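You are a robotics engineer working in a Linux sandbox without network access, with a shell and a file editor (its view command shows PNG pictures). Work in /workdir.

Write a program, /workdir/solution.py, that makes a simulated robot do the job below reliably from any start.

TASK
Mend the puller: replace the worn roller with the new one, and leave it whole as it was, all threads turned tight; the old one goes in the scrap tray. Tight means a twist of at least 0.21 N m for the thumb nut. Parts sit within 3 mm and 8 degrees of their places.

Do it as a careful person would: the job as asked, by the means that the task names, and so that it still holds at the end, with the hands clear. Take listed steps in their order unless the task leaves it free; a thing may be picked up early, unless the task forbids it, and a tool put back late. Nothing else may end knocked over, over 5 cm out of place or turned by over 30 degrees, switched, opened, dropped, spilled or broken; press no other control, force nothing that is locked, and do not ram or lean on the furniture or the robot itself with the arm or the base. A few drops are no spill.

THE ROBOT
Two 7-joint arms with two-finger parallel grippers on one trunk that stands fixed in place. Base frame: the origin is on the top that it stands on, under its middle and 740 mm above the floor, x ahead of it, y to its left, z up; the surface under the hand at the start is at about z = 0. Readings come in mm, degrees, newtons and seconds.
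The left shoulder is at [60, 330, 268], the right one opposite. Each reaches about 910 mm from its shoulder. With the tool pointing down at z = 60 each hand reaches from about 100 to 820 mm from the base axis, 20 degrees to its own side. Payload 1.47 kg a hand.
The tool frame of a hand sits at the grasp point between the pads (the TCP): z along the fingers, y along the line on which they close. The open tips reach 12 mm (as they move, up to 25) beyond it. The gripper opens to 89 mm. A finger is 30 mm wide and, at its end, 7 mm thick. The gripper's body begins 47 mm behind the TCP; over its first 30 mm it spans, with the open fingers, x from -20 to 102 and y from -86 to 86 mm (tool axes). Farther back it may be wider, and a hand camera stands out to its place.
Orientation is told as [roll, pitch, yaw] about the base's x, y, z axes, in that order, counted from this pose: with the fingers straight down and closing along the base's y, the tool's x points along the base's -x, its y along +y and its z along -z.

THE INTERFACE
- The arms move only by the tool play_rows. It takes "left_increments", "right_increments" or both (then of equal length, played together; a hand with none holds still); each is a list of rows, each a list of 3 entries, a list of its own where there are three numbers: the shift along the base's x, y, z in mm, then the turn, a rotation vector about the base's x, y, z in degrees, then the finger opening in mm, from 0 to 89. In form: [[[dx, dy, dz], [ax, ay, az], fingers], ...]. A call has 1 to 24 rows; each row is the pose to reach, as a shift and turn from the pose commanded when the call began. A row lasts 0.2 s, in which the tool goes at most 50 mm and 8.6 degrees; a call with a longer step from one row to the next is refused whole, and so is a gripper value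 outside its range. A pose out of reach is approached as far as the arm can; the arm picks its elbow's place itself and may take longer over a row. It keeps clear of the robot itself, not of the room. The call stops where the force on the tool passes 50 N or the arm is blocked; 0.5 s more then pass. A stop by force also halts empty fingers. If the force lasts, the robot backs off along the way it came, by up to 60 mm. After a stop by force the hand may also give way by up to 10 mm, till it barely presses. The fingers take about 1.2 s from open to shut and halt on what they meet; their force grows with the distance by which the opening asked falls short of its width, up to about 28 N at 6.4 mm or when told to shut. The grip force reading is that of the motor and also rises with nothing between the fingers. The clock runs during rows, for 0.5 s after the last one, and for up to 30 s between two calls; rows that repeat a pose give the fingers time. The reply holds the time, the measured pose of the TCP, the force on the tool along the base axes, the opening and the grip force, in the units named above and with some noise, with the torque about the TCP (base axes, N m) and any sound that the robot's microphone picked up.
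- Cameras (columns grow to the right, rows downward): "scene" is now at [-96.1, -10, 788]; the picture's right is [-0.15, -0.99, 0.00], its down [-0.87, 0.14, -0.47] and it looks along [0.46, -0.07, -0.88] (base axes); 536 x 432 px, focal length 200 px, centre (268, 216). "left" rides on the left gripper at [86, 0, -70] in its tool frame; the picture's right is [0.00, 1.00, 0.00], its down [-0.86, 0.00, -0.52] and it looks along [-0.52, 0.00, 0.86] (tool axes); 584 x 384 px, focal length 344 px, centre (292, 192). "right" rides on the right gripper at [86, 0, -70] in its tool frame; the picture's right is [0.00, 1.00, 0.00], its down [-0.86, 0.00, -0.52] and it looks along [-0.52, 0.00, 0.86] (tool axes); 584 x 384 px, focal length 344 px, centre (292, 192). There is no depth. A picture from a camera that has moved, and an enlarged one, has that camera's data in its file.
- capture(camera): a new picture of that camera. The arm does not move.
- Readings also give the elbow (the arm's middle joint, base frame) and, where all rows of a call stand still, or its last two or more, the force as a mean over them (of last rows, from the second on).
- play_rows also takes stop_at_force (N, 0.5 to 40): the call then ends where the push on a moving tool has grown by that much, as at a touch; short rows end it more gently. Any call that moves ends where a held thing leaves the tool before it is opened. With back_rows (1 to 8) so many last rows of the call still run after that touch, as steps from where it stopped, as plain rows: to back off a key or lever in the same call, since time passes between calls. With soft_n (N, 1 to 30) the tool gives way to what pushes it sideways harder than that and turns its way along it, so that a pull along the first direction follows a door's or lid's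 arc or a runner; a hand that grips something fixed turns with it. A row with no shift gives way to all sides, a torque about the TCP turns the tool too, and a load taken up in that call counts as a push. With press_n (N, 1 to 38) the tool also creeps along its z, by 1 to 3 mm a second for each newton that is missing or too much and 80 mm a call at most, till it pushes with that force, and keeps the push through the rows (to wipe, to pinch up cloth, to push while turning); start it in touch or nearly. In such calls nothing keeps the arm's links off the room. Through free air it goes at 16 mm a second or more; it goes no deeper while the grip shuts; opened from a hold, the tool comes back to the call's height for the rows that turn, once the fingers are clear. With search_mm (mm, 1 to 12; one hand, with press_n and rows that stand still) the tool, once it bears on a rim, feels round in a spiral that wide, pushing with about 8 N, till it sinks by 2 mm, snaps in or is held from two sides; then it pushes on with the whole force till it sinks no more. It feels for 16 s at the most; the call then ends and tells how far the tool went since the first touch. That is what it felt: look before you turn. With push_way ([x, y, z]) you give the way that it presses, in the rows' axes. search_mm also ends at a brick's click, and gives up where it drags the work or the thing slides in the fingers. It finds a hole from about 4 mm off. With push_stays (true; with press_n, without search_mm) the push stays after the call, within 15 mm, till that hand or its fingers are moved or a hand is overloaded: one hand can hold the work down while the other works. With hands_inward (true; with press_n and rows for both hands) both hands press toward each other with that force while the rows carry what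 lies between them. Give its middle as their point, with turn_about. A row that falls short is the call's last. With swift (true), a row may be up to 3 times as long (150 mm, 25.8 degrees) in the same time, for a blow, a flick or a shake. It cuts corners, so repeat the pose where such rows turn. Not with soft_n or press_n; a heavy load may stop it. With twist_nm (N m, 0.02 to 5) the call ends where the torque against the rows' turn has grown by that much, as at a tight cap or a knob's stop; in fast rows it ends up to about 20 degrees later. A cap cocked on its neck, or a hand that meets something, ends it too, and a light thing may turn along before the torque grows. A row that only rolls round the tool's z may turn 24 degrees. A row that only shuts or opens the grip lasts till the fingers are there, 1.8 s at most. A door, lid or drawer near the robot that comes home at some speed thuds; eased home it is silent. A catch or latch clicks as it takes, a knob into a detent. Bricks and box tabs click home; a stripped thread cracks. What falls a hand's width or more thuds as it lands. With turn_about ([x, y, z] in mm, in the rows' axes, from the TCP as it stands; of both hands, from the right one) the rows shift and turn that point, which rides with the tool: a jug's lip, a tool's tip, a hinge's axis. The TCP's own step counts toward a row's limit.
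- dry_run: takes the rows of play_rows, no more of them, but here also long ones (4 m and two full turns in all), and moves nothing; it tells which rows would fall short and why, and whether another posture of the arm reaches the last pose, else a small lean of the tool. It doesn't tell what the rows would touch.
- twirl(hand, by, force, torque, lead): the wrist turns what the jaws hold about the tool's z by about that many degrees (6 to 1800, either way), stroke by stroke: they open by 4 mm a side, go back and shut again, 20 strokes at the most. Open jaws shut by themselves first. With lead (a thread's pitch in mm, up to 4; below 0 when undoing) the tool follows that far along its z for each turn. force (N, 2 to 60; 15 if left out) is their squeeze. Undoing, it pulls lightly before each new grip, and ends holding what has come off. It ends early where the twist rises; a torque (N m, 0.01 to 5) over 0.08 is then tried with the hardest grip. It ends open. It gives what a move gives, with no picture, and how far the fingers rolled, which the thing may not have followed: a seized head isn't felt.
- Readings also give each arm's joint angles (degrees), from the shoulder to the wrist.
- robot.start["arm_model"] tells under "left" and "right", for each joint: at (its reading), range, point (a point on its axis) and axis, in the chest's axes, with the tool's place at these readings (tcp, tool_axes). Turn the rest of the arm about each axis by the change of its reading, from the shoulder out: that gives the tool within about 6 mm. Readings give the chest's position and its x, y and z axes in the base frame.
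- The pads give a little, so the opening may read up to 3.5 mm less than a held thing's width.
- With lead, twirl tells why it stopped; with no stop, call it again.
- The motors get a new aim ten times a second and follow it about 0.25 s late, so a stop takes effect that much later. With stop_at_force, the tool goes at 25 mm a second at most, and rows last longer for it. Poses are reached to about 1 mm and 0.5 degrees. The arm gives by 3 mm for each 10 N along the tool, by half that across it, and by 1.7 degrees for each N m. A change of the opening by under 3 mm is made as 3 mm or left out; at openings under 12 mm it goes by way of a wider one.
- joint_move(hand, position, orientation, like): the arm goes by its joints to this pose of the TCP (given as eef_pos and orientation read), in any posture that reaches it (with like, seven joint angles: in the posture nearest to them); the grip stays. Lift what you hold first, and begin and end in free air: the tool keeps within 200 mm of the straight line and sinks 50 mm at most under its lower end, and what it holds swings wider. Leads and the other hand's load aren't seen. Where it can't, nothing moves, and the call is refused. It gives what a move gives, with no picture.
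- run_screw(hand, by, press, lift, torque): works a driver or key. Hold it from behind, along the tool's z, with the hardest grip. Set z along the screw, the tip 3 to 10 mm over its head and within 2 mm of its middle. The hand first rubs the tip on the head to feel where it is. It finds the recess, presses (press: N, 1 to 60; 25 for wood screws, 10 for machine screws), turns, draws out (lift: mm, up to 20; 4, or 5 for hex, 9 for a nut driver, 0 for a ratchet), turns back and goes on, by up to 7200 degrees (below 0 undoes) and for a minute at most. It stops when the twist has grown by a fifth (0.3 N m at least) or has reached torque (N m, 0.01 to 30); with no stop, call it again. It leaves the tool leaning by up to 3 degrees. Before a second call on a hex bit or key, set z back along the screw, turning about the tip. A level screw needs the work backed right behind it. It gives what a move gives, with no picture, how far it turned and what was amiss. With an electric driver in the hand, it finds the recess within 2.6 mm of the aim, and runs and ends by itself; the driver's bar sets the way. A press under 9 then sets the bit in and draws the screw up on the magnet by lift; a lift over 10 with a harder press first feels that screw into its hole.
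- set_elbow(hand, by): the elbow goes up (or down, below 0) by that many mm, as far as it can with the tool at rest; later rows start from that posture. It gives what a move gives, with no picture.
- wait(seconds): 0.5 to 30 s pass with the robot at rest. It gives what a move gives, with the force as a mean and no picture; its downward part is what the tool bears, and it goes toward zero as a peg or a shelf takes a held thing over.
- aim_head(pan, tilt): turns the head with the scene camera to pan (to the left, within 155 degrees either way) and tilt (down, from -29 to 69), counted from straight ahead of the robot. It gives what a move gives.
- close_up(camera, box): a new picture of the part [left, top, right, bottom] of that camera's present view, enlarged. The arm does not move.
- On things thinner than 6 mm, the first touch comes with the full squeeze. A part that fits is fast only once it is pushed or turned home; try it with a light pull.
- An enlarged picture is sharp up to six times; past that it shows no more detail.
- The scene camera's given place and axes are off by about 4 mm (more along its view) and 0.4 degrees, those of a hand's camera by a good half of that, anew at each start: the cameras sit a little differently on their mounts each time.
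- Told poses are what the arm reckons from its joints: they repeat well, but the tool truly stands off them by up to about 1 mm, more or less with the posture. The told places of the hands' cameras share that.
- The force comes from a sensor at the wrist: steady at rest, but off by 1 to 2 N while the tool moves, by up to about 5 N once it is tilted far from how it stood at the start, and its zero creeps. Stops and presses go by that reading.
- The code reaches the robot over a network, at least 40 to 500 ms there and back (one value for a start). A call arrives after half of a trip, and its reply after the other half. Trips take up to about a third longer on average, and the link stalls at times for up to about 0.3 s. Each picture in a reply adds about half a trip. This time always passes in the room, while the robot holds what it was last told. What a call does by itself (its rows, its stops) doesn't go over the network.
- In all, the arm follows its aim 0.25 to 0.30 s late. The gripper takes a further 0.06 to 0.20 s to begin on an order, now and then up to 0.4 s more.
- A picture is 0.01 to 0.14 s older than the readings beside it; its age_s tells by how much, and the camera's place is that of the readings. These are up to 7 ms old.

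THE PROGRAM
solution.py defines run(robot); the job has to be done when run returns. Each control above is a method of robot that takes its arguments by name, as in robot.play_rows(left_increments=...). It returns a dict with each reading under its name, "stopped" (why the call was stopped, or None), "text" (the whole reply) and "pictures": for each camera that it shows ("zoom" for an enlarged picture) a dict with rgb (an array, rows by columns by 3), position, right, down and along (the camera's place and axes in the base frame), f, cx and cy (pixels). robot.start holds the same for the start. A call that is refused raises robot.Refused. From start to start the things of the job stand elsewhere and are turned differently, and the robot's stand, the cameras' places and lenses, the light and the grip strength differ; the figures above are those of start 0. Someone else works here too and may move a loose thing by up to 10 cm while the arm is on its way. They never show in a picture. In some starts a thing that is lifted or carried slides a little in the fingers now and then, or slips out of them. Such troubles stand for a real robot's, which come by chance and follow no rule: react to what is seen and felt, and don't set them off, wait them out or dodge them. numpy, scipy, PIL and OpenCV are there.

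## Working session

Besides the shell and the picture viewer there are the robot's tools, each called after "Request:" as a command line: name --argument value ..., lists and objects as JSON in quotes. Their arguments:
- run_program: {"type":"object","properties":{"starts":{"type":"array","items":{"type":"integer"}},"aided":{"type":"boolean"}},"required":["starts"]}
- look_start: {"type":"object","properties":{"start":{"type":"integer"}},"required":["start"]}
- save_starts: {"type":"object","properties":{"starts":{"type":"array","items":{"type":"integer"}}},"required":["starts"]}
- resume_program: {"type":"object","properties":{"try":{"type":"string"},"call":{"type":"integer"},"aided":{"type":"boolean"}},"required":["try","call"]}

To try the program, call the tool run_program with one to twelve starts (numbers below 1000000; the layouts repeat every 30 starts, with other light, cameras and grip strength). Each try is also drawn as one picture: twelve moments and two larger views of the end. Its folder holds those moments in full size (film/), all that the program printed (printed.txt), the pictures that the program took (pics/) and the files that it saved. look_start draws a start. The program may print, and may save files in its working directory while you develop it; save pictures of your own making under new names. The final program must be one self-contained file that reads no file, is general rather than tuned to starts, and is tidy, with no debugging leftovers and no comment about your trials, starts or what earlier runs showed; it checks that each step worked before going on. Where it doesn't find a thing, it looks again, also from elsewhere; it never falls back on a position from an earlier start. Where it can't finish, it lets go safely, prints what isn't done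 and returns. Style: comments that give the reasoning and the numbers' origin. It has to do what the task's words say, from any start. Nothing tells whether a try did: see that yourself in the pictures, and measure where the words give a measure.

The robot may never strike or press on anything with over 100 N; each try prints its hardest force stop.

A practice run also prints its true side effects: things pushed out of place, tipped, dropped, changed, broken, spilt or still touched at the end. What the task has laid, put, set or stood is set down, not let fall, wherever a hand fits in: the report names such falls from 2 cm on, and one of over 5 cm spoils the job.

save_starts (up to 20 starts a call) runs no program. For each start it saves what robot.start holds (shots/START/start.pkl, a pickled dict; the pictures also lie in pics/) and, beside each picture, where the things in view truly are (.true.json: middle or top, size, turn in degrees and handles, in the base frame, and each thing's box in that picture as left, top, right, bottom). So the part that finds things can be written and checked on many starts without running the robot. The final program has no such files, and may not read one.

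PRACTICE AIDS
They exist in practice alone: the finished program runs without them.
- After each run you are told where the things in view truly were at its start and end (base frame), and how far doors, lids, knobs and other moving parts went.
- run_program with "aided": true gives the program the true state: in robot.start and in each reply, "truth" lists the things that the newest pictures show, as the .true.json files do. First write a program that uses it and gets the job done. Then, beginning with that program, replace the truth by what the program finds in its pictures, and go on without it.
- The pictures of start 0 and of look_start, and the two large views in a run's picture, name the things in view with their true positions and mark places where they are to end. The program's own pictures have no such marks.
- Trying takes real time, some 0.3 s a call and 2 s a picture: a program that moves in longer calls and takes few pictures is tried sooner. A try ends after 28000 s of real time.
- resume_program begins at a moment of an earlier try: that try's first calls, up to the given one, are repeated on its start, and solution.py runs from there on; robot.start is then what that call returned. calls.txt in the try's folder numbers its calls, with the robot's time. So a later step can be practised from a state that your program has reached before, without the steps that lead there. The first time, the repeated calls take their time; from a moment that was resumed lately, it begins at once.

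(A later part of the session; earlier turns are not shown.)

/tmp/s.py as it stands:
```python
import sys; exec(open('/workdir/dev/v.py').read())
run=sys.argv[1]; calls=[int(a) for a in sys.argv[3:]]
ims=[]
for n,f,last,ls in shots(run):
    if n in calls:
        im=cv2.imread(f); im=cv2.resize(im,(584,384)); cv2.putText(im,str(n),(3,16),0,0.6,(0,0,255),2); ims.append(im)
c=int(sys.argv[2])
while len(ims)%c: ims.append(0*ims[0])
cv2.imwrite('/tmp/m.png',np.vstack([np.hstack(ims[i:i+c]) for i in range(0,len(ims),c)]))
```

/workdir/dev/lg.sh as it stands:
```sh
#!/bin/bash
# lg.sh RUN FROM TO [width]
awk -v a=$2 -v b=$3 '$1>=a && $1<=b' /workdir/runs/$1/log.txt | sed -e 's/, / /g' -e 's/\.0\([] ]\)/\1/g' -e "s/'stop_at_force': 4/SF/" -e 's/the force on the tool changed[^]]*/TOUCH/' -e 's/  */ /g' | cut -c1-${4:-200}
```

```bash
cd /workdir; head -c 600 runs/031_start58/printed.txt; echo; python dev/ev.py 031_start58 | grep "|" | sed -e 's/ | [0-9]* examine |/ |/g' -e 's/the readings are from after the stop); the commanded pose is now the measured one//g' | cut -c1-4200
```

```text
Stopped, as the right arm was stopped in row 2 (right hand): the force on the tool passed its limit at 79 N (the readings are from after the stop); the commanded pose is now the measured one. Not done: take the first nut off; take the second nut off; take the bridge off; put the worn roller in the tray; fit the new roller; fit the bridge; screw the first nut tight; screw the second nut tight
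The hands are not clear: the right arm was stopped in row 2 (right hand): the force on the tool passed its limit at 81 N (the readings are from after the stop); the commanded pose is now the measured one
T
35 lift_off | 95 !! draw_off Failure (the thumb nut sticks) | 95 put_down | 97 !! go Dropped (thumb nut) | 111 search | 132 examine  (Heapbrass <280.49 80.07 132.09 y162.1 t0.0>) | 134 G (right 30 0 0) | 135 no-look | 135 search | 148 examine  (Heapbrass <279.52 79.21 134.99 y-136.5 t0.0>) | 152 G (right 120 0 0) | 159 pick | 159 put_down | 163 !! go Dropped (thumb nut) | 169 search | 203 examine | 279 examine | 324 examine | 337 examine  (Heapbrass <280.06 -60.04 118.88 y-159.7 t0.0>) | 339 G (right 0 0 0) | 340 no-look | 340 search | 361 examine | 403 examine | 492 examine | 521 examine  (Heapbrass <279.83 -59.92 118.42 y-162.6 t0.0>) | 523 G (right 0 0 0) | 533 pick | 533 put_down | 535 STOP | 535 !! go Failure (the right arm was stopped in row 2 (right hand): the force on the tool passed its limit at 60 N () | 535 put_down | 537 !! go Dropped (thumb nut) | 551 search | 585 examine | 662 examine | 707 examine | 720 examine  (Heapbrass <279.91 -60.22 119.11 y-165.0 t0.0>) | 722 G (right 0 0 0) | 723 no-look | 723 search | 744 examine | 786 examine | 876 examine | 905 examine  (Heapbrass <280.26 -60.34 116.38 y-166.1 t0.0>) | 907 G (right 0 0 0) | 917 pick | 917 put_down | 919 STOP | 919 !! go Failure (the right arm was stopped in row 2 (right hand): the force on the tool passed its limit at 79 N () | 919 put_down | 921 STOP | 921 !! go Failure (the right arm was stopped in row 2 (right hand): the force on the tool passed its limit at 81 N ()
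```

```bash
cd /workdir && dev/lg.sh 031_start58 70 110 170 | grep -v "land\|dry right\|fit .*q0.[0-3]\|!! [ult]" | cut -c1-175 | head -70; python /tmp/s.py 031_start58 3 99 101 123 131 157 165
```

```text
 70 142.5 play r 1 [0 0 0] [0 0 0] 0 -> [280.3 81.5 127.2] [0 -0.1 127] F [0.2 0.4 0.1] M 0.01 w 28.9 j137 [-43 97 83] 
 71 145.3 play r 10 [0 0 0.8] [0 0 230] 0 -> [280.5 81.5 127.8] [-0.3 0.3 -3.3] F [0.2 0.8 0.4] M -0.03 w 27.5 j137 [-72 132 -123] 
 72 146.3 play r 1 [0 0 2.5] [0 0 0] 0 -> [280.5 81.4 127.8] [-0.3 0.3 -3.2] F [1.2 2.8 -4.3] M 0.01 w 27.5 j137 [-72 132 -123] 
 73 148.3 play r 1 [0 0 0] [0 0 0] 40.4 -> [280.5 81.5 127.8] [-0.3 0.3 -3.2] F [-0.2 0.5 0.1] M -0.01 w 40.1 j137 [-72 132 -123] 
 74 151.2 play r 10 [0 0 -2.5] [0 0 -230] 40.4 -> [280.4 81.4 128] [-0.2 0 126.5] F [-0.2 0.7 -0.3] M -0.01 w 40.1 j137 [-43 97 84] 
 75 152.8 play r 1 [0 0 0] [0 0 0] 0 -> [280.4 81.3 127.9] [-0.2 0 126.6] F [-0.4 0.5 -0.1] M 0.01 w 28.6 j137 [-43 97 84] 
 76 155.7 play r 10 [0 0 0.8] [0 0 230] 0 -> [280.1 81.5 128.3] [-0.1 0.2 -3.1] F [-0.1 0.3 0.3] M 0.01 w 27.5 j137 [-70 131 -123] 
 77 156.7 play r 1 [0 0 2.5] [0 0 0] 0 -> [280.1 81.5 128.3] [-0.1 0.1 -3.2] F [1.8 3.8 -6.9] M 0.02 w 27.5 j137 [-70 131 -123] 
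 78 158.6 play r 1 [0 0 0] [0 0 0] 40.4 -> [280.1 81.5 128.3] [-0.1 0.2 -3.3] F [-0.2 0.6 0.1] M 0 w 40.1 j137 [-70 130 -123] 
 79 161.6 play r 10 [0 0 -2.5] [0 0 -230] 40.4 -> [280.6 82.2 128.5] [-0.3 0 126.9] F [-0.1 0.6 -0.2] M 0 w 40.1 j137 [-42 96 82] 
 80 163.2 play r 1 [0 0 0] [0 0 0] 0 -> [279.9 81.9 128.5] [-0.1 0 127.1] F [-2.1 -0.7 -0.1] M 0.02 w 28.6 j137 [-42 96 82] 
 81 166.1 play r 10 [0 0 0.8] [0 0 230] 0 -> [280.7 81.6 129.5] [0.1 -0.1 -3.2] F [1 0.4 -0.3] M 0 w 27.5 j137 [-68 128 -124] 
 82 167.1 play r 1 [0 0 2.5] [0 0 0] 0 -> [280.6 81.6 131.1] [0 -0.1 -3.4] F [0.2 0.5 -1] M -0.01 w 27.5 j137 [-67 128 -123] 
 83 168.2 play r 1 [0 0 4] [0 0 0] 0 {SF.0} -> [280.5 81.5 135.1] [0 -0.1 -3.4] F [0.1 0.6 -0.5] M -0.01 w 27.9 j137 [-67 128 -123] 
 83 168.2 >> draw_off ( right)
 84 169.3 play r 1 [0 0 13.5] [0 0 0] 0 {SF.0} -> [280.6 81.5 135.1] [0 -0.1 -3.4] F [0.2 0.4 -0.6] M 0.01 w 27.5 j137 [-67 128 -123] ["stopped in row 1 (right hand): TOU
 85 170.5 play r 1 [0 0.1 0] [0 0 0] 0 -> [280.6 81.5 135.1] [0 -0.1 -3.4] F [0.3 0.4 -0.3] M 0.01 w 27.5 j137 [-67 128 -123] 
 86 171.8 play r 1 [0 0 13.9] [0 0 0] 0 {SF.0} -> [280.6 81.5 135.1] [0 -0.1 -3.4] F [0.3 0.4 -0.6] M 0 w 27.5 j137 [-67 127 -123] ["stopped in row 1 (right hand): TOUCH]
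 87 172.8 play r 1 [0 0.1 0] [0 0 0] 0 -> [280.6 81.5 135.1] [0 -0.1 -3.4] F [0.1 0.3 -0.3] M 0 w 27.5 j137 [-67 127 -123] 
 88 174 play r 1 [0 0 13.9] [0 0 0] 0 {SF.0} -> [280.6 81.5 135.1] [0 -0.1 -3.4] F [0.2 0.2 -0.5] M 0.01 w 27.5 j137 [-66 127 -123] ["stopped in row 1 (right hand): TOUCH
 89 175 play r 1 [0 0 0] [0 0 0] 0 -> [280.6 81.5 135.1] [0 -0.1 -3.4] F [0.1 0.3 -0.3] M 0 w 27.5 j137 [-66 127 -123] 
 90 176.2 play r 1 [0 0 13.9] [0 0 0] 0 {SF.0} -> [280.5 81.5 135.1] [0 -0.1 -3.4] F [-0.2 0.5 -0.5] M 0 w 27.5 j137 [-66 127 -123] ["stopped in row 1 (right hand): TOUCH
 91 177.4 play r 1 [-0 0.1 0] [0 0 0] 0 -> [280.5 81.5 135.1] [0 -0.1 -3.4] F [0 0.4 -0.3] M 0 w 27.5 j137 [-66 127 -123] 
 92 178.6 play r 1 [0 0 13.9] [0 0 0] 0 {SF.0} -> [280.5 81.5 135.2] [0 -0.1 -3.4] F [-0.2 0.6 -0.4] M 0 w 27.5 j137 [-66 127 -123] ["stopped in row 1 (right hand): TOUCH
 93 179.6 play r 1 [-0 0.1 0] [0 0 0] 0 -> [280.5 81.5 135.1] [0 -0.1 -3.4] F [-0.1 0.6 -0.2] M 0 w 27.5 j137 [-66 127 -123] 
 94 181 play r 1 [0 0 13.8] [0 0 0] 0 {SF.0} -> [280.5 81.5 135.2] [0 -0.1 -3.4] F [-0.4 -0.1 -0.3] M 0 w 27.5 j137 [-66 126 -123] ["stopped in row 1 (right hand): TOUCH]
 95 182 play r 1 [-0.1 -0 0] [0 0 0] 0 -> [280.5 81.5 135.2] [0 -0.1 -3.4] F [-0.4 0 0] M 0 w 27.5 j137 [-66 126 -123] 
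 95 182 !! draw_off Failure (the thumb nut sticks)
 95 182 >> put_down ( right)
 97 184.6 play r 1 [0 0 13.8] [-0 -0 -0] 0 -> [280.1 81.2 148.8] [-0.2 0.2 -3.3] F [0.4 0.4 0] M -0.01 w 0 j137 [-65 125 -122] ['stopped in row 1 (right hand): the held t
 97 184.6 !! go Dropped (thumb nut)
 97 184.6 !! put_down Dropped (thumb nut)
 98 186.7 play r 1 [0 0 0] [0 0 0] 64 -> [280.2 81.2 148.7] [-0.1 0.2 -3.3] F [0.2 0.4 -0.1] M 0 w 63.6 j137 [-65 125 -122] 
 99 187.7 play r 1 [0 0 31.2] [0 0 0] 64 -> [280.1 81 180.1] [0 0.2 -3.3] F [-0.1 0.4 -0.4] M -0.01 w 63.6 j137 [-63 123 -118] 
 100 190.9 join l {'hand': 'left' 'position': [210.58886306329424 743.5647531457996 329.99999999999994] 'orientation': [0 0 -109.99999999999999] 'like': [-70 0 0 100 0 80
 101 192.8 play r 5 [0 0 150] [0 0 0] 64 -> [280.2 80.9 330.1] [-0.1 0.2 -3.3] F [0 0.5 -0.3] M 0 w 63.6 j137 [-56 121 -112] 
 103 198.9 play r 24 [54.8 -531.6 -0] [-0.2 -0.2 -160] 64 -> [334.8 -450.4 329.8] [-0.1 0.2 -163.4] F [-0.1 0.3 -0.6] M 0 w 63.6 j137 [-140 141 -6] 
 104 202.3 play r 13 [-124.3 -293 0] [-0 0.1 -86.7] 64 -> [210.6 -744.1 330.4] [-0.1 -0.3 109.9] F [-0.3 0.4 -0.5] M 0 w 63.6 j137 [-156 112 31] 
 105 205.6 join r {'hand': 'right' 'position': [210.58886306329424 -743.3647531457996 329.99999999999994] 'orientation': [0 0 109.99999999999999] 'like': [-70 0 0 100 0 8
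 105 205.6 >> inspect ( thumb nut)
 106 209 join l {'hand': 'left' 'position': [210.58886306329424 743.5647531457996 329.99999999999994] 'orientation': [0 0 -109.99999999999999] 'like': [-170 0 100 100 0 8
 107 214.7 play r 24 [138.2 493.7 -97.2] [0.1 -0 103.8] 64 -> [348.3 -249.8 232.5] [0.2 -0.3 -146.1] F [-0.1 0.4 -0.1] M 0 w 63.6 j137 [-20 30 -37] 
 108 218.3 play r 13 [-68.6 331.3 -52.7] [0 0 56.2] 64 -> [279.9 81.8 180.3] [0 -0.1 -90] F [0.2 0.4 -0.3] M 0 w 63.6 j137 [-10 73 -21] 
 109 218.3 capture {'camera': 'right'} 
 109 218.3 fit Shapebrass <280.46 81.72 116.45 y90.7 t0.0> q0.61 
 109 218.3 fit Shapebrass <280.73 81.87 118.49 y84.1 t0.0> q0.56 
 109 218.3 fit Shapebrass <280.60 81.96 120.00 y91.9 t0.0> q0.53 
 109 218.3 fit Shapebrass <280.43 81.74 124.19 y89.9 t0.0> q0.41 
 109 218.3 fit Shapebrass <280.52 81.74 130.44 y89.9 t0.0> q0.41 
 109 218.3 fit Shapebrass <280.35 81.73 133.89 y89.9 t0.0> q0.44 
 110 221.7 play r 10 [0.2 -0 -0.1] [0 -0 -70] 64 -> [280.5 81.7 180.1] [0 0 -160] F [0.2 0.7 0] M 0 w 63.6 j137 [0 63 46] 
```

```bash
cd /workdir && dev/lg.sh 031_start58 109 170 140 | grep "capture\|close_up\|w 2[0-9]\.\|Dropped" | cut -c1-150; python /tmp/s.py 031_start58 3 109 111 124 128 132 155
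```

```text
 109 218.3 capture {'camera': 'right'} 
 111 221.7 capture {'camera': 'right'} 
 118 238.1 capture {'camera': 'scene'} 
 119 238.1 close_up {'camera': 'scene' 'box': [138 114 400 326]} 
 123 247.8 capture {'camera': 'right'} 
 124 247.8 close_up {'camera': 'right' 'box': [99 21 509 290]} 
 127 253.3 capture {'camera': 'right'} 
 128 253.3 close_up {'camera': 'right' 'box': [72 13 496 292]} 
 131 258.9 capture {'camera': 'right'} 
 132 258.9 close_up {'camera': 'right' 'box': [124 61 443 271]} 
 135 269.7 capture {'camera': 'right'} 
 139 276.4 capture {'camera': 'right'} 
 140 276.4 close_up {'camera': 'right' 'box': [73 10 505 294]} 
 143 282.1 capture {'camera': 'right'} 
 144 282.1 close_up {'camera': 'right' 'box': [99 48 450 278]} 
 147 287.7 capture {'camera': 'right'} 
 148 287.7 close_up {'camera': 'right' 'box': [111 31 499 286]} 
 155 298.9 capture {'camera': 'right'} 
 159 309.6 play r 1 [0 0 0] [0 0 0] 0 -> [279.4 81.2 125.9] [0.3 0.2 -16.3] F [0.3 3.7 0.1] M 0.01 w 27.5 j137 [-78 140 -108] 
 163 313.3 !! go Dropped (thumb nut)
 163 313.3 !! put_down Dropped (thumb nut)
 163 313.3 !! take_off Dropped (thumb nut)
 167 319.2 capture {'camera': 'right'} 
 169 322.7 capture {'camera': 'right'} 
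```

View /tmp/m.png

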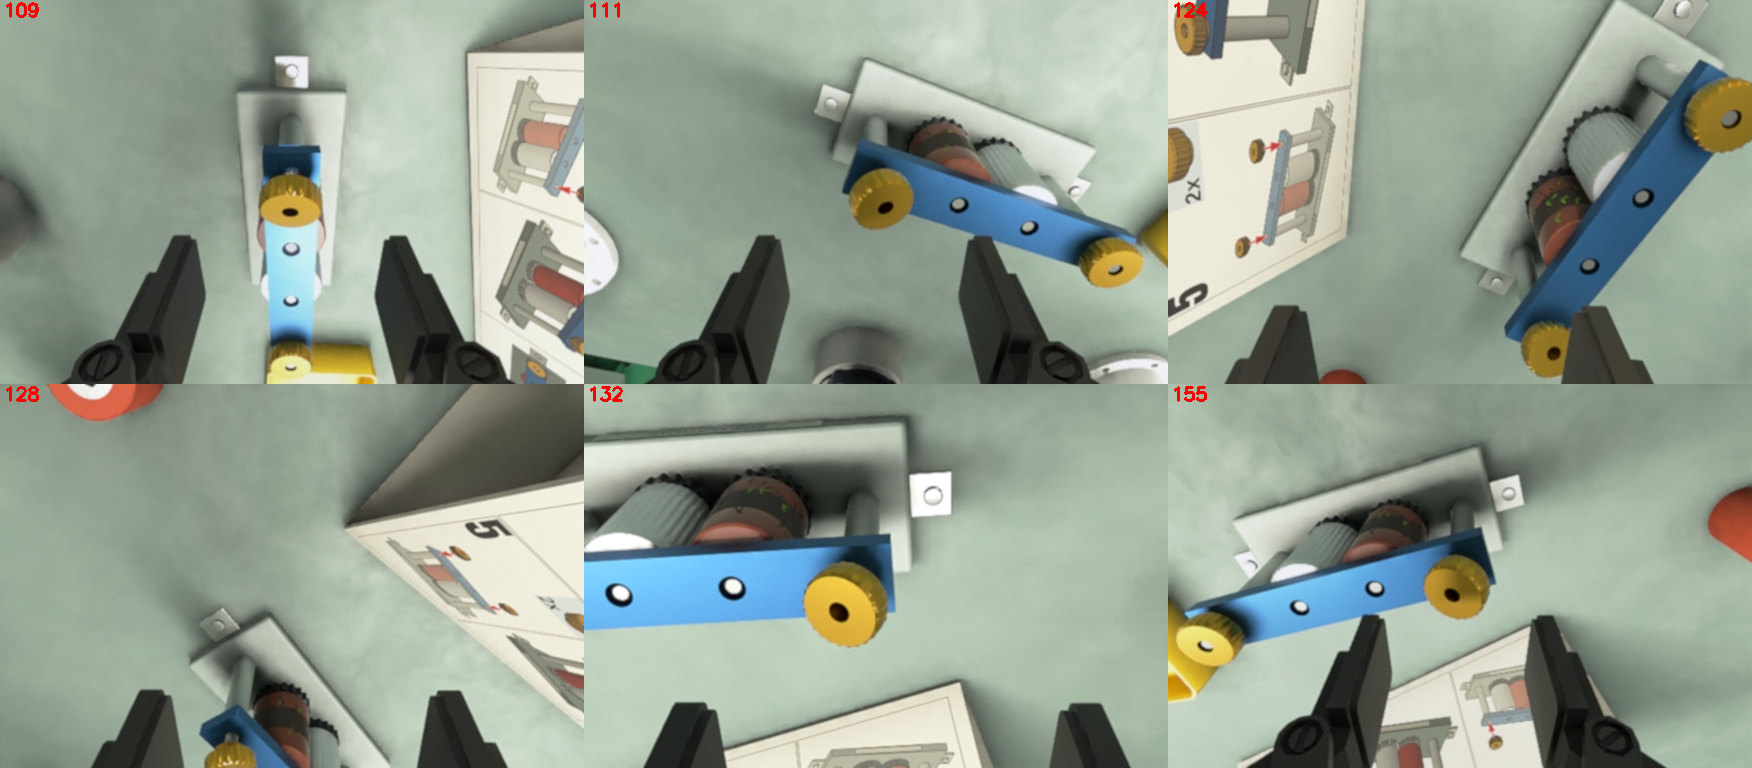

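```bash
cd /workdir && wc -l src/*.py && cat src/a_head.py src/b_geom.py src/c_parts.py
```

```text
   16 src/a_head.py
   82 src/b_geom.py
  151 src/c_parts.py
  309 src/d_vision.py
  307 src/e_arm.py
  721 src/f_job.py
 1586 total
"""Mend the film puller: nuts off, bridge off, worn roller to the scrap tray, new roller on,
bridge on, nuts on and tight.

Lengths are in mm and angles in degrees, in the base frame unless said otherwise. The robot
stands on the bench, so the bench is z = 0. Only the sizes of the parts are built in; every
place is measured in pictures.
"""
import contextlib
import functools
import itertools
from dataclasses import dataclass

import cv2
import numpy as np
from scipy.spatial.transform import Rotation


# ------------------------------------------------------------------------------ geometry

UP = np.array([0.0, 0.0, 1.0])


def spin(angle):
    """The turn by this angle about the vertical."""
    return Rotation.from_euler("z", angle, degrees=True)


def pitch(angle):
    """The turn by this angle about y, the line on which the fingers close."""
    return Rotation.from_euler("y", angle, degrees=True)


def wrap(angle, period=360.0):
    """The angle's equivalent that is nearest to zero."""
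    return (angle + period / 2) % period - period / 2


def gap(a, b):
    """Distance between two points as seen from above."""
    return float(np.hypot(a[0] - b[0], a[1] - b[1]))


@dataclass
class Pose:
    """A place and a turn. A part's origin is the middle of its top face, z out of that face.

    A hand's origin is the TCP and its turn is the orientation as the robot tells it, so its
    z points up the wrist, its fingers close along y and its camera stands out towards -x.
    """
    at: np.ndarray
    turn: Rotation

    @staticmethod
    def level(x, y, z, yaw=0.0):
        return Pose(np.array([x, y, z], float), spin(yaw))

    @property
    def yaw(self):
        x = self.turn.apply([1, 0, 0])
        return float(np.degrees(np.arctan2(x[1], x[0])))

    @property
    def axis(self):
        return self.turn.apply(UP)

    @property
    def tilt(self):
        return float(np.degrees(np.arccos(np.clip(self.axis[2], -1, 1))))

    def __mul__(self, other):
        return Pose(self.place(other.at), self.turn * other.turn)

    def inverse(self):
        return Pose(-self.turn.inv().apply(self.at), self.turn.inv())

    def place(self, points):
        return self.turn.apply(points) + self.at

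    def raised(self, by):
        return Pose(self.at + by * UP, self.turn)

    def at_height(self, z):
        return self.raised(z - self.at[2])

    def back(self, by):
        """Drawn back along its own z."""
        return Pose(self.at + by * self.axis, self.turn)

    def spun(self, angle):
        """Turned about its own z."""
        return Pose(self.at, self.turn * spin(angle))

    def nudged(self, step):
        """Shifted by step[:3] and turned by the rotation vector step[3:], in base axes."""
        return Pose(self.at + step[:3], Rotation.from_rotvec(step[3:], degrees=True) * self.turn)


ORIGIN = Pose.level(0, 0, 0)

# ------------------------------------------------------------------------------ the parts
# Sizes are measured in enlarged pictures. An outline is an array of edge samples, each a point
# and the edge's direction there, in the part's own frame.

STUD_X, SHAFT_X = 72.0, 23.0        # along the bridge, from its middle
BRIDGE_TOP, ROLLER_TOP, NUT_TOP = 94.0, 82.0, 110.0     # heights in the whole puller
TRAY_FLOOR, PLATE_TOP = 4.0, 11.0
PITCH = 1.25                        # M8, right-handed


def arc(radius, z=0.0, x=0.0, count=32, start=0.0, sweep=360.0):
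    a = np.radians(start + sweep * (np.arange(count) + 0.5) / count)
    c, s, one = np.cos(a), np.sin(a), np.ones(count)
    return np.c_[x + radius * c, radius * s, z * one, -s, c, 0 * one]


def line(a, b, count):
    a, b = np.array(a, float), np.array(b, float)
    share = np.linspace(0.1, 0.9, count)[:, None]       # corners are blurred: keep off them
    return np.c_[a + share * (b - a), np.tile((b - a) / np.linalg.norm(b - a), (count, 1))]


def polygon(corners, spacing):
    sides = zip(corners, np.roll(corners, -1, 0))
    return np.vstack([line(a, b, max(3, int(np.linalg.norm(b - a) / spacing))) for a, b in sides])


def rectangle(length, width, z=0.0):
    return np.array([[x * length / 2, y * width / 2, z]
                     for x, y in ((1, 1), (-1, 1), (-1, -1), (1, -1))])


@dataclass(eq=False)
class Shape:
    """A part as it stands in the puller, or another form in which it can rest."""
    colour: str
    face: np.ndarray        # outline of the top face
    body: np.ndarray        # points whose hull is the part
    symmetry: float         # it looks the same after this turn; 0 for a round part
    upright = ORIGIN

    def outline(self, eye):
        return self.face

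    @property
    def top(self):
        """The shape with only its top face's edges, which are the sharpest and never hidden."""
        return Shape(self.colour, self.face, self.body, self.symmetry)

    def turned_like(self, pose, other):
        """Of the poses that look the same as this one, that with the yaw nearest to the other's."""
        turn = wrap(other.yaw - pose.yaw)
        return pose.spun(turn - wrap(turn, self.symmetry) if self.symmetry else turn)

    def agrees(self, pose, other):
        """Whether two sightings can be of one pose; either may be 4 mm and 15 degrees off."""
        turn = wrap(self.turned_like(pose, other).yaw - other.yaw)
        return gap(pose.at, other.at) < 8 and abs(turn) <= 30

    def pillars(self, pose):
        """Upright cylinders (x, y, radius, top) that stand for it: one, or a fence of them."""
        if self.symmetry < 180:
            return [(*pose.at[:2], self.radius + 2, pose.at[2])]
        halves = np.maximum(np.abs(self.body[:, :2]).max(0) - 6, 0)
        xs, ys = (np.linspace(-half, half, int(half / 7) + 2) for half in halves)
        return [(*pose.place([x, y, 0])[:2], 8, pose.at[2])
                for x in xs for y in ys if abs(x) == xs[-1] or abs(y) == ys[-1]]

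    @property
    def lies(self):
        return abs(self.upright.axis[2]) < 0.5

    @property
    def grip_turns(self):
        """The turns of the hand at which the fingers can close on it."""
        return range(0, 360, self.symmetry or 30)

    @property
    def height(self):
        return -self.body[:, 2].min()

    @property
    def radius(self):
        return np.hypot(self.body[:, 0], self.body[:, 1]).max()


class Round(Shape):
    """A part given by its rims (radius, z) from the top down and the marks on either end, pitched
    over by an angle. On its side, its origin is over its middle and its top is towards -x."""

    def __init__(self, colour, rims, marks, symmetry=0, angle=0):
        self.rims, self.marks = np.array(rims, float), marks
        points = np.vstack([marks[:1]] + [arc(r, z, count=20, start=-9) for r, z in rims])[:, :3]
        turned = pitch(angle).apply(points)
        middle = (turned.min(0) + turned.max(0)) / 2
        self.upright = Pose(-np.r_[middle[:2], turned[:, 2].max()], pitch(angle))
        super().__init__(colour, np.vstack([arc(*rims[0], count=40), marks]),
                         turned + self.upright.at, symmetry)

    @property
    def grip_turns(self):
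        return range(0, 360, 90) if self.lies else super().grip_turns

    def outline(self, eye):
        """What shows from there of the rims, the marks and the lines where the sides turn away."""
        eye = self.upright.inverse().place(eye)
        radii, heights = self.rims.T
        edges = [arc(r, z) for r, z in self.rims]
        edges.append(self.marks + [0, 0, 0 if eye[2] > 0 else heights[-1], 0, 0, 0])
        for r, upper, lower in zip(np.maximum(radii[:-1], radii[1:]), heights, heights[1:]):
            half = np.arccos(r / max(gap(eye, ORIGIN.at), r))
            for angle in np.degrees(np.arctan2(eye[1], eye[0]) + np.array([half, -half])):
                rim = spin(angle).apply([r, 0, 0])
                edges.append(line(rim + upper * UP, rim + lower * UP, int(upper - lower) // 3))
        edges = np.vstack(edges)
        rays = eye - edges[:, :3]
        rays /= np.linalg.norm(rays, axis=1, keepdims=True)
        x, y, z = (edges[:, None, :3] + np.arange(1, 30)[:, None] * rays[:, None]).T
        hidden = np.hypot(x, y) < np.interp(-z, -heights, radii, 0, 0) - 0.3
        edges = edges[~hidden.any(0)]
        return np.c_[self.upright.place(edges[:, :3]), self.upright.turn.apply(edges[:, 3:])]


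class Heap(Shape):
    """The rough bulk of a part that has fallen against something and so fits no other form."""
    grip_turns = range(0, 360, 30)


# A nut is a knurled disc on a collar. A roller's two ends are alike, and so are the bridge's faces.
NUT_RIMS, BORE = [(14.05, 0), (15.2, -10.2), (9, -12), (9, -16)], arc(4.15, count=24)
ROLLER_RIMS, HUB = [(21, -0.45), (22, -60)], arc(12.05, count=40)
HEXAGON = polygon(arc(6.9, count=6, start=-30)[:, :3], 1.1)
NUT = Round("brass", NUT_RIMS, BORE)
ROLLER = Round("red", ROLLER_RIMS, np.vstack([HUB, HEXAGON]), 60)
BAR = np.vstack([polygon(rectangle(172, 30), 4)] +
                [arc(5.45, x=x, count=24) for x in (-SHAFT_X, SHAFT_X)])
BRIDGE = Shape("blue", np.vstack([BAR] + [arc(4.6, x=x, count=24) for x in (-STUD_X, STUD_X)]),
               np.vstack([rectangle(length, 30, z) for length in (172, 124, 74, 24)
                          for z in (0, -10)]), 180)
# The whole puller from above: the nuts stand on the bridge and hide its ends.
PULLER = Shape("blue", np.vstack([BAR[np.abs(BAR[:, 0]) < 50]] +
                                 [NUT.face + [x, 0, 16, 0, 0, 0] for x in (-STUD_X, STUD_X)]),
               np.vstack([rectangle(110, 30, z) for z in (0, -10)]), 180)
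TRAY = Shape("brass", polygon(rectangle(150, 120), 5),
             np.vstack([rectangle(144, 114, z) for z in (0, -40)]), 180)
# How each can rest on the bench; a quarter turn leads from one form to the one before it.
FORMS = {NUT: [NUT, Round("brass", NUT_RIMS, BORE, 360, -90),
               Round("brass", NUT_RIMS, BORE, 0, 180)],
         ROLLER: [ROLLER, Round("red", ROLLER_RIMS, HUB, 180, -90)],
         BRIDGE: [BRIDGE], TRAY: [TRAY]}
```

```bash
cd /workdir && cat src/d_vision.py
```

```text
# ------------------------------------------------------------------------------ seeing

# Hue from and to (degrees) and least saturation; the bench's saturation stays under 0.25.
COLOURS = {"blue": (195, 235, 0.40), "brass": (32, 66, 0.40), "red": (-15, 24, 0.33)}
# How far a fit may leave its guess (standard deviations of shift and turn); 0 holds it fixed.
STANDING = np.array([20, 20, 0, 0, 0, 20.0])
IN_FINGERS = np.array([3, 1, 5, 0, 0, 10.0])
ON_PINS = np.array([0.3, 0.3, 5, 0, 0, 10.0])
SEEN = 0.7      # share of the outline met: 0.8 or more by a true part, under 0.6 by other things
BENCH = np.array([[-100, -600], [780, 600]])            # the corners of what the arms reach
MOUNT_ERROR = np.array([3, 3, 3, 0.3, 0.3, 0.3])        # as told for the hand cameras
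# A hand camera's told place and axes in the hand's frame.
CAMERA = Pose(np.array([-86, 0, 70.4]), Rotation.from_euler("xz", [148.85, 90], degrees=True))


class View:
    """A picture and its camera; mount corrects the camera by a shift and turn in its own axes."""

    def __init__(self, picture, mount=np.zeros(6)):
        self.picture, self.mount = picture, mount
        self.rgb = np.ascontiguousarray(picture["rgb"], np.uint8)
        axes = np.array([picture[key] for key in ("right", "down", "along")], float)
        self.eye = np.array(picture["position"], float) + mount[:3] @ axes
        self.axes = Rotation.from_rotvec(mount[3:], degrees=True).as_matrix() @ axes
        self.f = picture["f"]
        self.centre = np.array([picture["cx"], picture["cy"]]) - 0.5    # pixel middles are whole
        self.size = np.array(self.rgb.shape[1::-1])

    @property
    def hand(self):
        """The pose of the hand that carries this camera. Unlike the arm's reading, which strays
        by up to 1.5 mm with the posture, it is rigid with the picture."""
        axes = np.array([self.picture[key] for key in ("right", "down", "along")], float)
        told = Pose(np.array(self.picture["position"], float), Rotation.from_matrix(axes.T))
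        return told * CAMERA.inverse()

    def project(self, points):
        local = (np.asarray(points, float) - self.eye) @ self.axes.T
        return local[..., :2] / np.maximum(local[..., 2:], 1.0) * self.f + self.centre

    def at_height(self, pixel, z):
        ray = np.append((np.asarray(pixel) - self.centre) / self.f, 1.0) @ self.axes
        return self.eye + ray * (z - self.eye[2]) / min(ray[2], -1e-3)

    def scale(self, points):
        """Pixels to the millimetre at these points."""
        return self.f / np.maximum((points - self.eye) @ self.axes[2], 1.0)

    def shows(self, pixels):
        return np.all((pixels > 2) & (pixels < self.size - 3), axis=-1)

    def sample(self, pixels, blur=0.7):
        image = cv2.GaussianBlur(self.rgb.astype(np.float32), (0, 0), blur)
        return cv2.remap(image, pixels.astype(np.float32), None, cv2.INTER_LINEAR,
                         borderMode=cv2.BORDER_REPLICATE)

    def mask(self, colour, known=()):
        """The pixels of that colour, but for those of known things, given by points round each."""
        low, high, saturation = COLOURS[colour]
        h, s, v = cv2.split(cv2.cvtColor(self.rgb.astype(np.float32) / 255, cv2.COLOR_RGB2HSV))
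        mask = ((h - low) % 360 < high - low) & (s > saturation) & (v > 0.13)
        for points in known:
            mask &= ~self.cover(points)
        return mask

    def cover(self, points):
        """The pixels inside the hull of these points."""
        inside = np.zeros(self.rgb.shape[:2], np.uint8)
        pixels = np.clip(self.project(points), -5000, 5000).astype(np.int32)
        return cv2.fillConvexPoly(inside, cv2.convexHull(pixels), 1) > 0

    def share(self, shape, pose, margin=0):
        """How much of the part's silhouette has its colour, less how much of the margin has."""
        mask, inside = self.mask(shape.colour), self.cover(pose.place(shape.body))
        side = 2 * int(margin * self.scale(pose.at)) + 1
        around = (cv2.dilate(inside.astype(np.uint8), np.ones((side, side))) > 0) & ~inside
        return (mask[inside].sum() - 2 * mask[around].sum()) / max(inside.sum(), 1)

    def hits(self, mask, points):
        """Whether each point is seen within the mask."""
        pixels = self.project(points)
        u, v = np.clip(np.round(pixels).astype(int), 0, self.size - 1).T
        return mask[v, u] & self.shows(pixels)

    def apart(self, a, b):
        """How far apart two points seem, in mm at the first."""
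        return np.linalg.norm(self.project(a) - self.project(b)) / self.scale(a)


def find_edges(view, outline, pose, reach):
    """Looks across each edge sample, up to reach mm, for the picture's nearest strong edge.

    Gives the edges' pixels, the directions of search and whether an edge was found.
    """
    points = pose.place(outline[:, :3])
    pixels = view.project(points)
    along = view.project(points + 0.1 * pose.turn.apply(outline[:, 3:])) - pixels
    along /= np.linalg.norm(along, axis=1, keepdims=True) + 1e-9
    across = along[:, ::-1] * [1, -1]
    span = np.maximum(reach * view.scale(points), 2.0)
    ticks = np.linspace(-1, 1, 41)
    path = pixels[:, None] + (span[:, None] * ticks)[..., None] * across[:, None]
    blur = max(0.7, np.median(span) / 12)
    profile = view.sample(path, blur)
    slope = np.linalg.norm(profile[:, 2:] - profile[:, :-2], axis=2) * 10 / span[:, None]
    peak = (slope[:, 1:-1] >= slope[:, :-2]) & (slope[:, 1:-1] > slope[:, 2:])
    # The root keeps a faint edge in the right place ahead of a strong one farther off.
    best = np.argmax(peak * np.sqrt(slope[:, 1:-1]) * np.exp(-1.5 * ticks[2:-2] ** 2), axis=1)
    rows = np.arange(len(best))
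    before, top, after = (slope[rows, best + k] for k in range(3))
    between = np.clip(0.5 * (after - before) / np.maximum(2 * top - before - after, 1e-6), -1, 1)
    offset = span * (ticks[best + 2] + between / 20)
    pixels += offset[:, None] * across
    # An edge of something else runs askew, so the picture changes along the outline as well.
    ends = view.sample(pixels[:, None] + [[-0.5], [0.5]] * along[:, None], blur)
    askew = np.linalg.norm(ends[:, 1] - ends[:, 0], axis=1) > 0.5 * top
    found = peak[rows, best] & (top > 3.0) & ~askew         # grain gives slopes up to 2
    return pixels, across, found & view.shows(pixels)


def fit(views, shape, guess, freedom, mount_freedom=np.zeros(6), reaches=(3, 2, 1.2, 0.8, 0.8)):
    """Moves the part (and, if let, the camera's mount) till its outline lies on the edges seen.

    Gives the pose, the mount and the share of the outline in view that met an edge.
    """
    sigma = np.r_[freedom, mount_freedom]
    free = np.flatnonzero(sigma)
    state = np.zeros(12)

    def scene(state):
        return (guess * ORIGIN.nudged(state[:6]),
                [View(view.picture, view.mount + state[6:]) for view in views])

    def misfit(state):
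        pose, moved = scene(state)
        return np.concatenate([
            ((view.project(pose.place(outline[:, :3])) - pixels) * across).sum(1)
            for view, outline, (pixels, across, _) in zip(moved, outlines, edges)])

    for reach in reaches:
        pose, moved = scene(state)
        outlines = [shape.outline(pose.inverse().place(view.eye)) for view in moved]
        edges = [find_edges(view, outline, pose, reach) for view, outline in zip(moved, outlines)]
        found = np.concatenate([edge[2] for edge in edges])
        slack = np.concatenate([
            np.maximum(0.25 * reach * view.scale(pose.place(outline[:, :3])), 0.5)
            for view, outline in zip(moved, outlines)])
        for _ in range(3):
            miss = misfit(state) / slack
            slopes = np.stack([(misfit(state + 0.01 * np.eye(12)[k]) / slack - miss) / 0.01
                               for k in free], 1)
            weight = found / (1 + miss ** 2) ** 2       # stray edges count for little
            normal = (slopes.T * weight) @ slopes + np.diag(sigma[free] ** -2.0)
            state[free] -= np.linalg.solve(normal, slopes.T @ (weight * miss)
                                           + state[free] / sigma[free] ** 2)
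    pose, moved = scene(state)
    shown = np.concatenate([view.shows(edge[0]) for view, edge in zip(moved, edges)])
    met = found & (np.abs(misfit(state)) < 2 * slack)
    # A part that is mostly out of the picture must not pass on the rest.
    return pose, moved[0].mount, met.sum() / max(shown.sum(), 0.6 * len(shown))


def fit_height(view, shape, guess, rises, freedom):
    """The pose of a part that may be higher than guessed by any of the rises; None if not seen."""
    fits = [fit([view], shape.top, guess.raised(rise), freedom) for rise in rises]
    pose, _, quality = max(fits, key=lambda result: result[2])
    return pose if quality > SEEN else None


def propose(view, shape, near, reach, count=6):
    """Likely poses of a part whose face lies in the plane of near, within reach of it.

    The picture is redrawn square-on to that plane, where the outline has one size throughout.
    There the directions of its edges are matched, which glare and colour cast leave alone, and
    with less weight the colour inside it.
    """
    step = max(shape.radius / 50, reach / 150, 0.7)
    eye = near.inverse().place(view.eye)
    yaws = np.arange(0, shape.symmetry or 1, np.degrees(2.5 * step / shape.radius))
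    outlines = []
    for yaw in yaws:
        outline = shape.outline(spin(-yaw).apply(eye))
        # Edges off the plane are drawn where the camera sees them against it.
        starts, ends = (spin(yaw).apply(outline[:, :3] + k * outline[:, 3:]) - eye
                        for k in (0, 0.1))
        starts, ends = (eye[:2] - p[:, :2] * eye[2] / p[:, 2:] for p in (starts, ends))
        along = (ends - starts) @ [1, 1j]
        wanted = -along ** 2 / np.abs(along) / np.abs(along).sum()  # each counts by its length
        outlines.append((np.round(starts / step).astype(np.int32), wanted))
    rim = max(np.abs(cells).max() for cells, _ in outlines) + 2
    half = int(reach / step) + rim
    x, y = np.meshgrid(*[np.arange(-half, half + 1) * step] * 2)
    points = near.place(np.c_[x.ravel(), y.ravel(), np.zeros(x.size)])
    pixels = view.project(points).reshape(*x.shape, 2)
    coloured = view.hits(view.mask(shape.colour), points).reshape(x.shape).astype(np.float32)
    weight = np.maximum(cv2.dilate(coloured, np.ones((7, 7))), 0.4)     # its own edges count most
    image = view.sample(pixels, max(0.7, 0.5 * step * view.scale(near.at)))
    slope = (cv2.Sobel(image, -1, 1, 0) + 1j * cv2.Sobel(image, -1, 0, 1)) / 8
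    doubled = (slope ** 2).sum(2)       # the doubled angle is the same for both signs of an edge
    doubled *= weight * view.shows(pixels) / (np.abs(doubled) + 6.0 ** 2)
    features = np.dstack([doubled.real, doubled.imag, coloured]).astype(np.float32)
    features = cv2.GaussianBlur(features, (0, 0), 0.8)
    scores = []
    for cells, wanted in outlines:
        template = np.zeros((2 * rim + 1, 2 * rim + 1, 3), np.float32)
        cv2.fillConvexPoly(template, cv2.convexHull(cells + rim), (0, 0, 1))
        template[..., 2] -= template[..., 2].mean()     # a wide patch of it counts for nothing
        template *= 0.3 / template.clip(0).sum()
        np.add.at(template[..., :2], (cells[:, 1] + rim, cells[:, 0] + rim),
                  np.c_[wanted.real, wanted.imag])
        scores.append(cv2.matchTemplate(features, template, cv2.TM_CCORR))
    scores, poses = np.array(scores), []
    for _ in range(count):
        k, v, u = np.unravel_index(np.argmax(scores), scores.shape)
        poses.append(near * Pose.level(*(np.array([u, v]) - (half - rim)) * step, 0, yaws[k]))
        for other in np.flatnonzero(np.abs(wrap(yaws - yaws[k], shape.symmetry or 1)) <= 30):
            cv2.circle(scores[other], (int(u), int(v)), int(10 / step) + 1, -1, -1)
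    return poses


def recognise(view, forms, near, reach, accept):
    """The part's form and pose, or None; near is a pose of the first form.

    Glare can bleach a top face, and knurls blur the outline of a nut on its side, so edges and
    colour make up for each other. A nut's forms share many edges; the true one meets most.
    """
    found = []
    for form in forms:
        for guess in propose(view, form, near.raised(form.height - forms[0].height), reach):
            if not form.lies or view.share(form, guess) > 0.2:
                pose, _, quality = fit([view], form, guess, STANDING)
                colour = view.share(form, pose, 5)
                if quality + 0.3 * max(colour, 0) > 0.83 and accept(view, form, pose):
                    met = (quality - 0.5) * len(form.outline(pose.inverse().place(view.eye)))
                    found.append((met / 50 + colour, (form, pose)))
                    break
    return max(found, key=lambda entry: entry[0])[1] if found else None


def carve(views, shape, near, known):
    """The heap near there that has the part's colour from all sides, and its pose; or None."""
    points = np.mgrid[-120:121:3, -120:121:3, 2:150:3].reshape(3, -1).T + near.at * [1, 1, 0]
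    votes = 0
    for view in views:
        side = int(7 * view.scale(near.at)) | 1             # fills in bores and glints
        mask = cv2.morphologyEx(view.mask(shape.colour, known).astype(np.uint8), cv2.MORPH_CLOSE,
                                np.ones((side, side))) > 0
        votes = votes + view.hits(mask, points)
    for needed in range(len(views), 1, -1):                 # the puller may hide it from one side
        cloud = points[votes >= needed]
        if len(cloud) * 3 ** 3 > 4000:                      # half a nut's volume
            cloud = cloud[np.linalg.norm(cloud - np.median(cloud, 0), axis=1) < shape.radius + 20]
            if len(cloud) * 3 ** 3 > 4000:
                middle = cloud.mean(0)
                x, y = np.linalg.eigh(np.cov(cloud[:, :2].T))[1][:, 1]      # its long way
                pose = Pose.level(*middle, np.degrees(np.arctan2(y, x)))
                body = pose.inverse().place(cloud[::len(cloud) // 200 + 1])
                half = -body[:, 2].min()
                return Heap(shape.colour, None, body - half * UP, 180), pose.raised(half)
    return None


def patches(view, shape, top, known):
    """Places on the bench that show the part's colour, the likeliest in size first."""
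    mask = view.mask(shape.colour, known).astype(np.uint8)
    _, _, stats, middles = cv2.connectedComponentsWithStats(cv2.dilate(mask, np.ones((3, 3))))
    found = []
    for area, middle in zip(stats[1:, cv2.CC_STAT_AREA], middles[1:]):
        at = view.at_height(middle, top - shape.height / 2)
        if area > 12 and BENCH[0, 0] < at[0] < BENCH[1, 0] and abs(at[1]) < BENCH[1, 1]:
            pose = Pose.level(at[0], at[1], top)
            ratio = area / max(view.cover(pose.place(shape.body)).sum(), 1)
            if 0.12 < ratio < 5:
                found.append((abs(np.log(ratio)), pose))
    return [pose for _, pose in sorted(found, key=lambda entry: entry[0])]


def redness(view, roller, depth):
    """How much is red of the roller's side that faces the camera, this far under its top."""
    eye = roller.inverse().place(view.eye)
    facing = np.degrees(np.arctan2(eye[1], eye[0]))
    side = roller.place(arc(22, -depth, start=facing - 50, sweep=100)[:, :3])
    return view.hits(view.mask("red"), side).mean()


def find_leaflet(view):
    """The middle of the leaflet's foot, with y pointing behind it; None if there is none.

    Paper is warmer in tint than the bench. Drawn onto the bench's plane, the leaflet's patch
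    has the foot as its nearest long side.
    """
    step = 3.0
    x, y = np.meshgrid(np.arange(0, 900, step), np.arange(-600, 600, step))
    image = view.sample(view.project(np.dstack([x, y, 0 * x]))) + 1
    bench = np.median(image[(x > 100) & (x < 450) & (np.abs(y) < 350)], 0)
    r, g, b = np.moveaxis(image / bench, 2, 0)
    paper = (r > 1.07 * g) & (g > 0.95) & (np.abs(b / g - 1) < 0.18)
    _, labels, stats, middles = cv2.connectedComponentsWithStats(paper.astype(np.uint8))
    area = stats[:, cv2.CC_STAT_AREA] * step ** 2 * (middles[:, 0] * step > 400)    # not an arm
    area[0] = 0
    if area.max() < 150 ** 2:
        return None
    inside = labels == np.argmax(area)
    hull = cv2.convexHull(np.c_[x[inside], y[inside]].astype(np.float32))
    corners = cv2.approxPolyDP(hull, 12, True)[:, 0]
    sides = [(a, b) for a, b in zip(corners, np.roll(corners, -1, 0)) if gap(a, b) > 150]
    a, b = sorted(min(sides, key=lambda side: side[0][0] + side[1][0]), key=lambda p: -p[1])
    return Pose.level(*(a + b) / 2, 0, np.degrees(np.arctan2(*(b - a)[::-1])))
```

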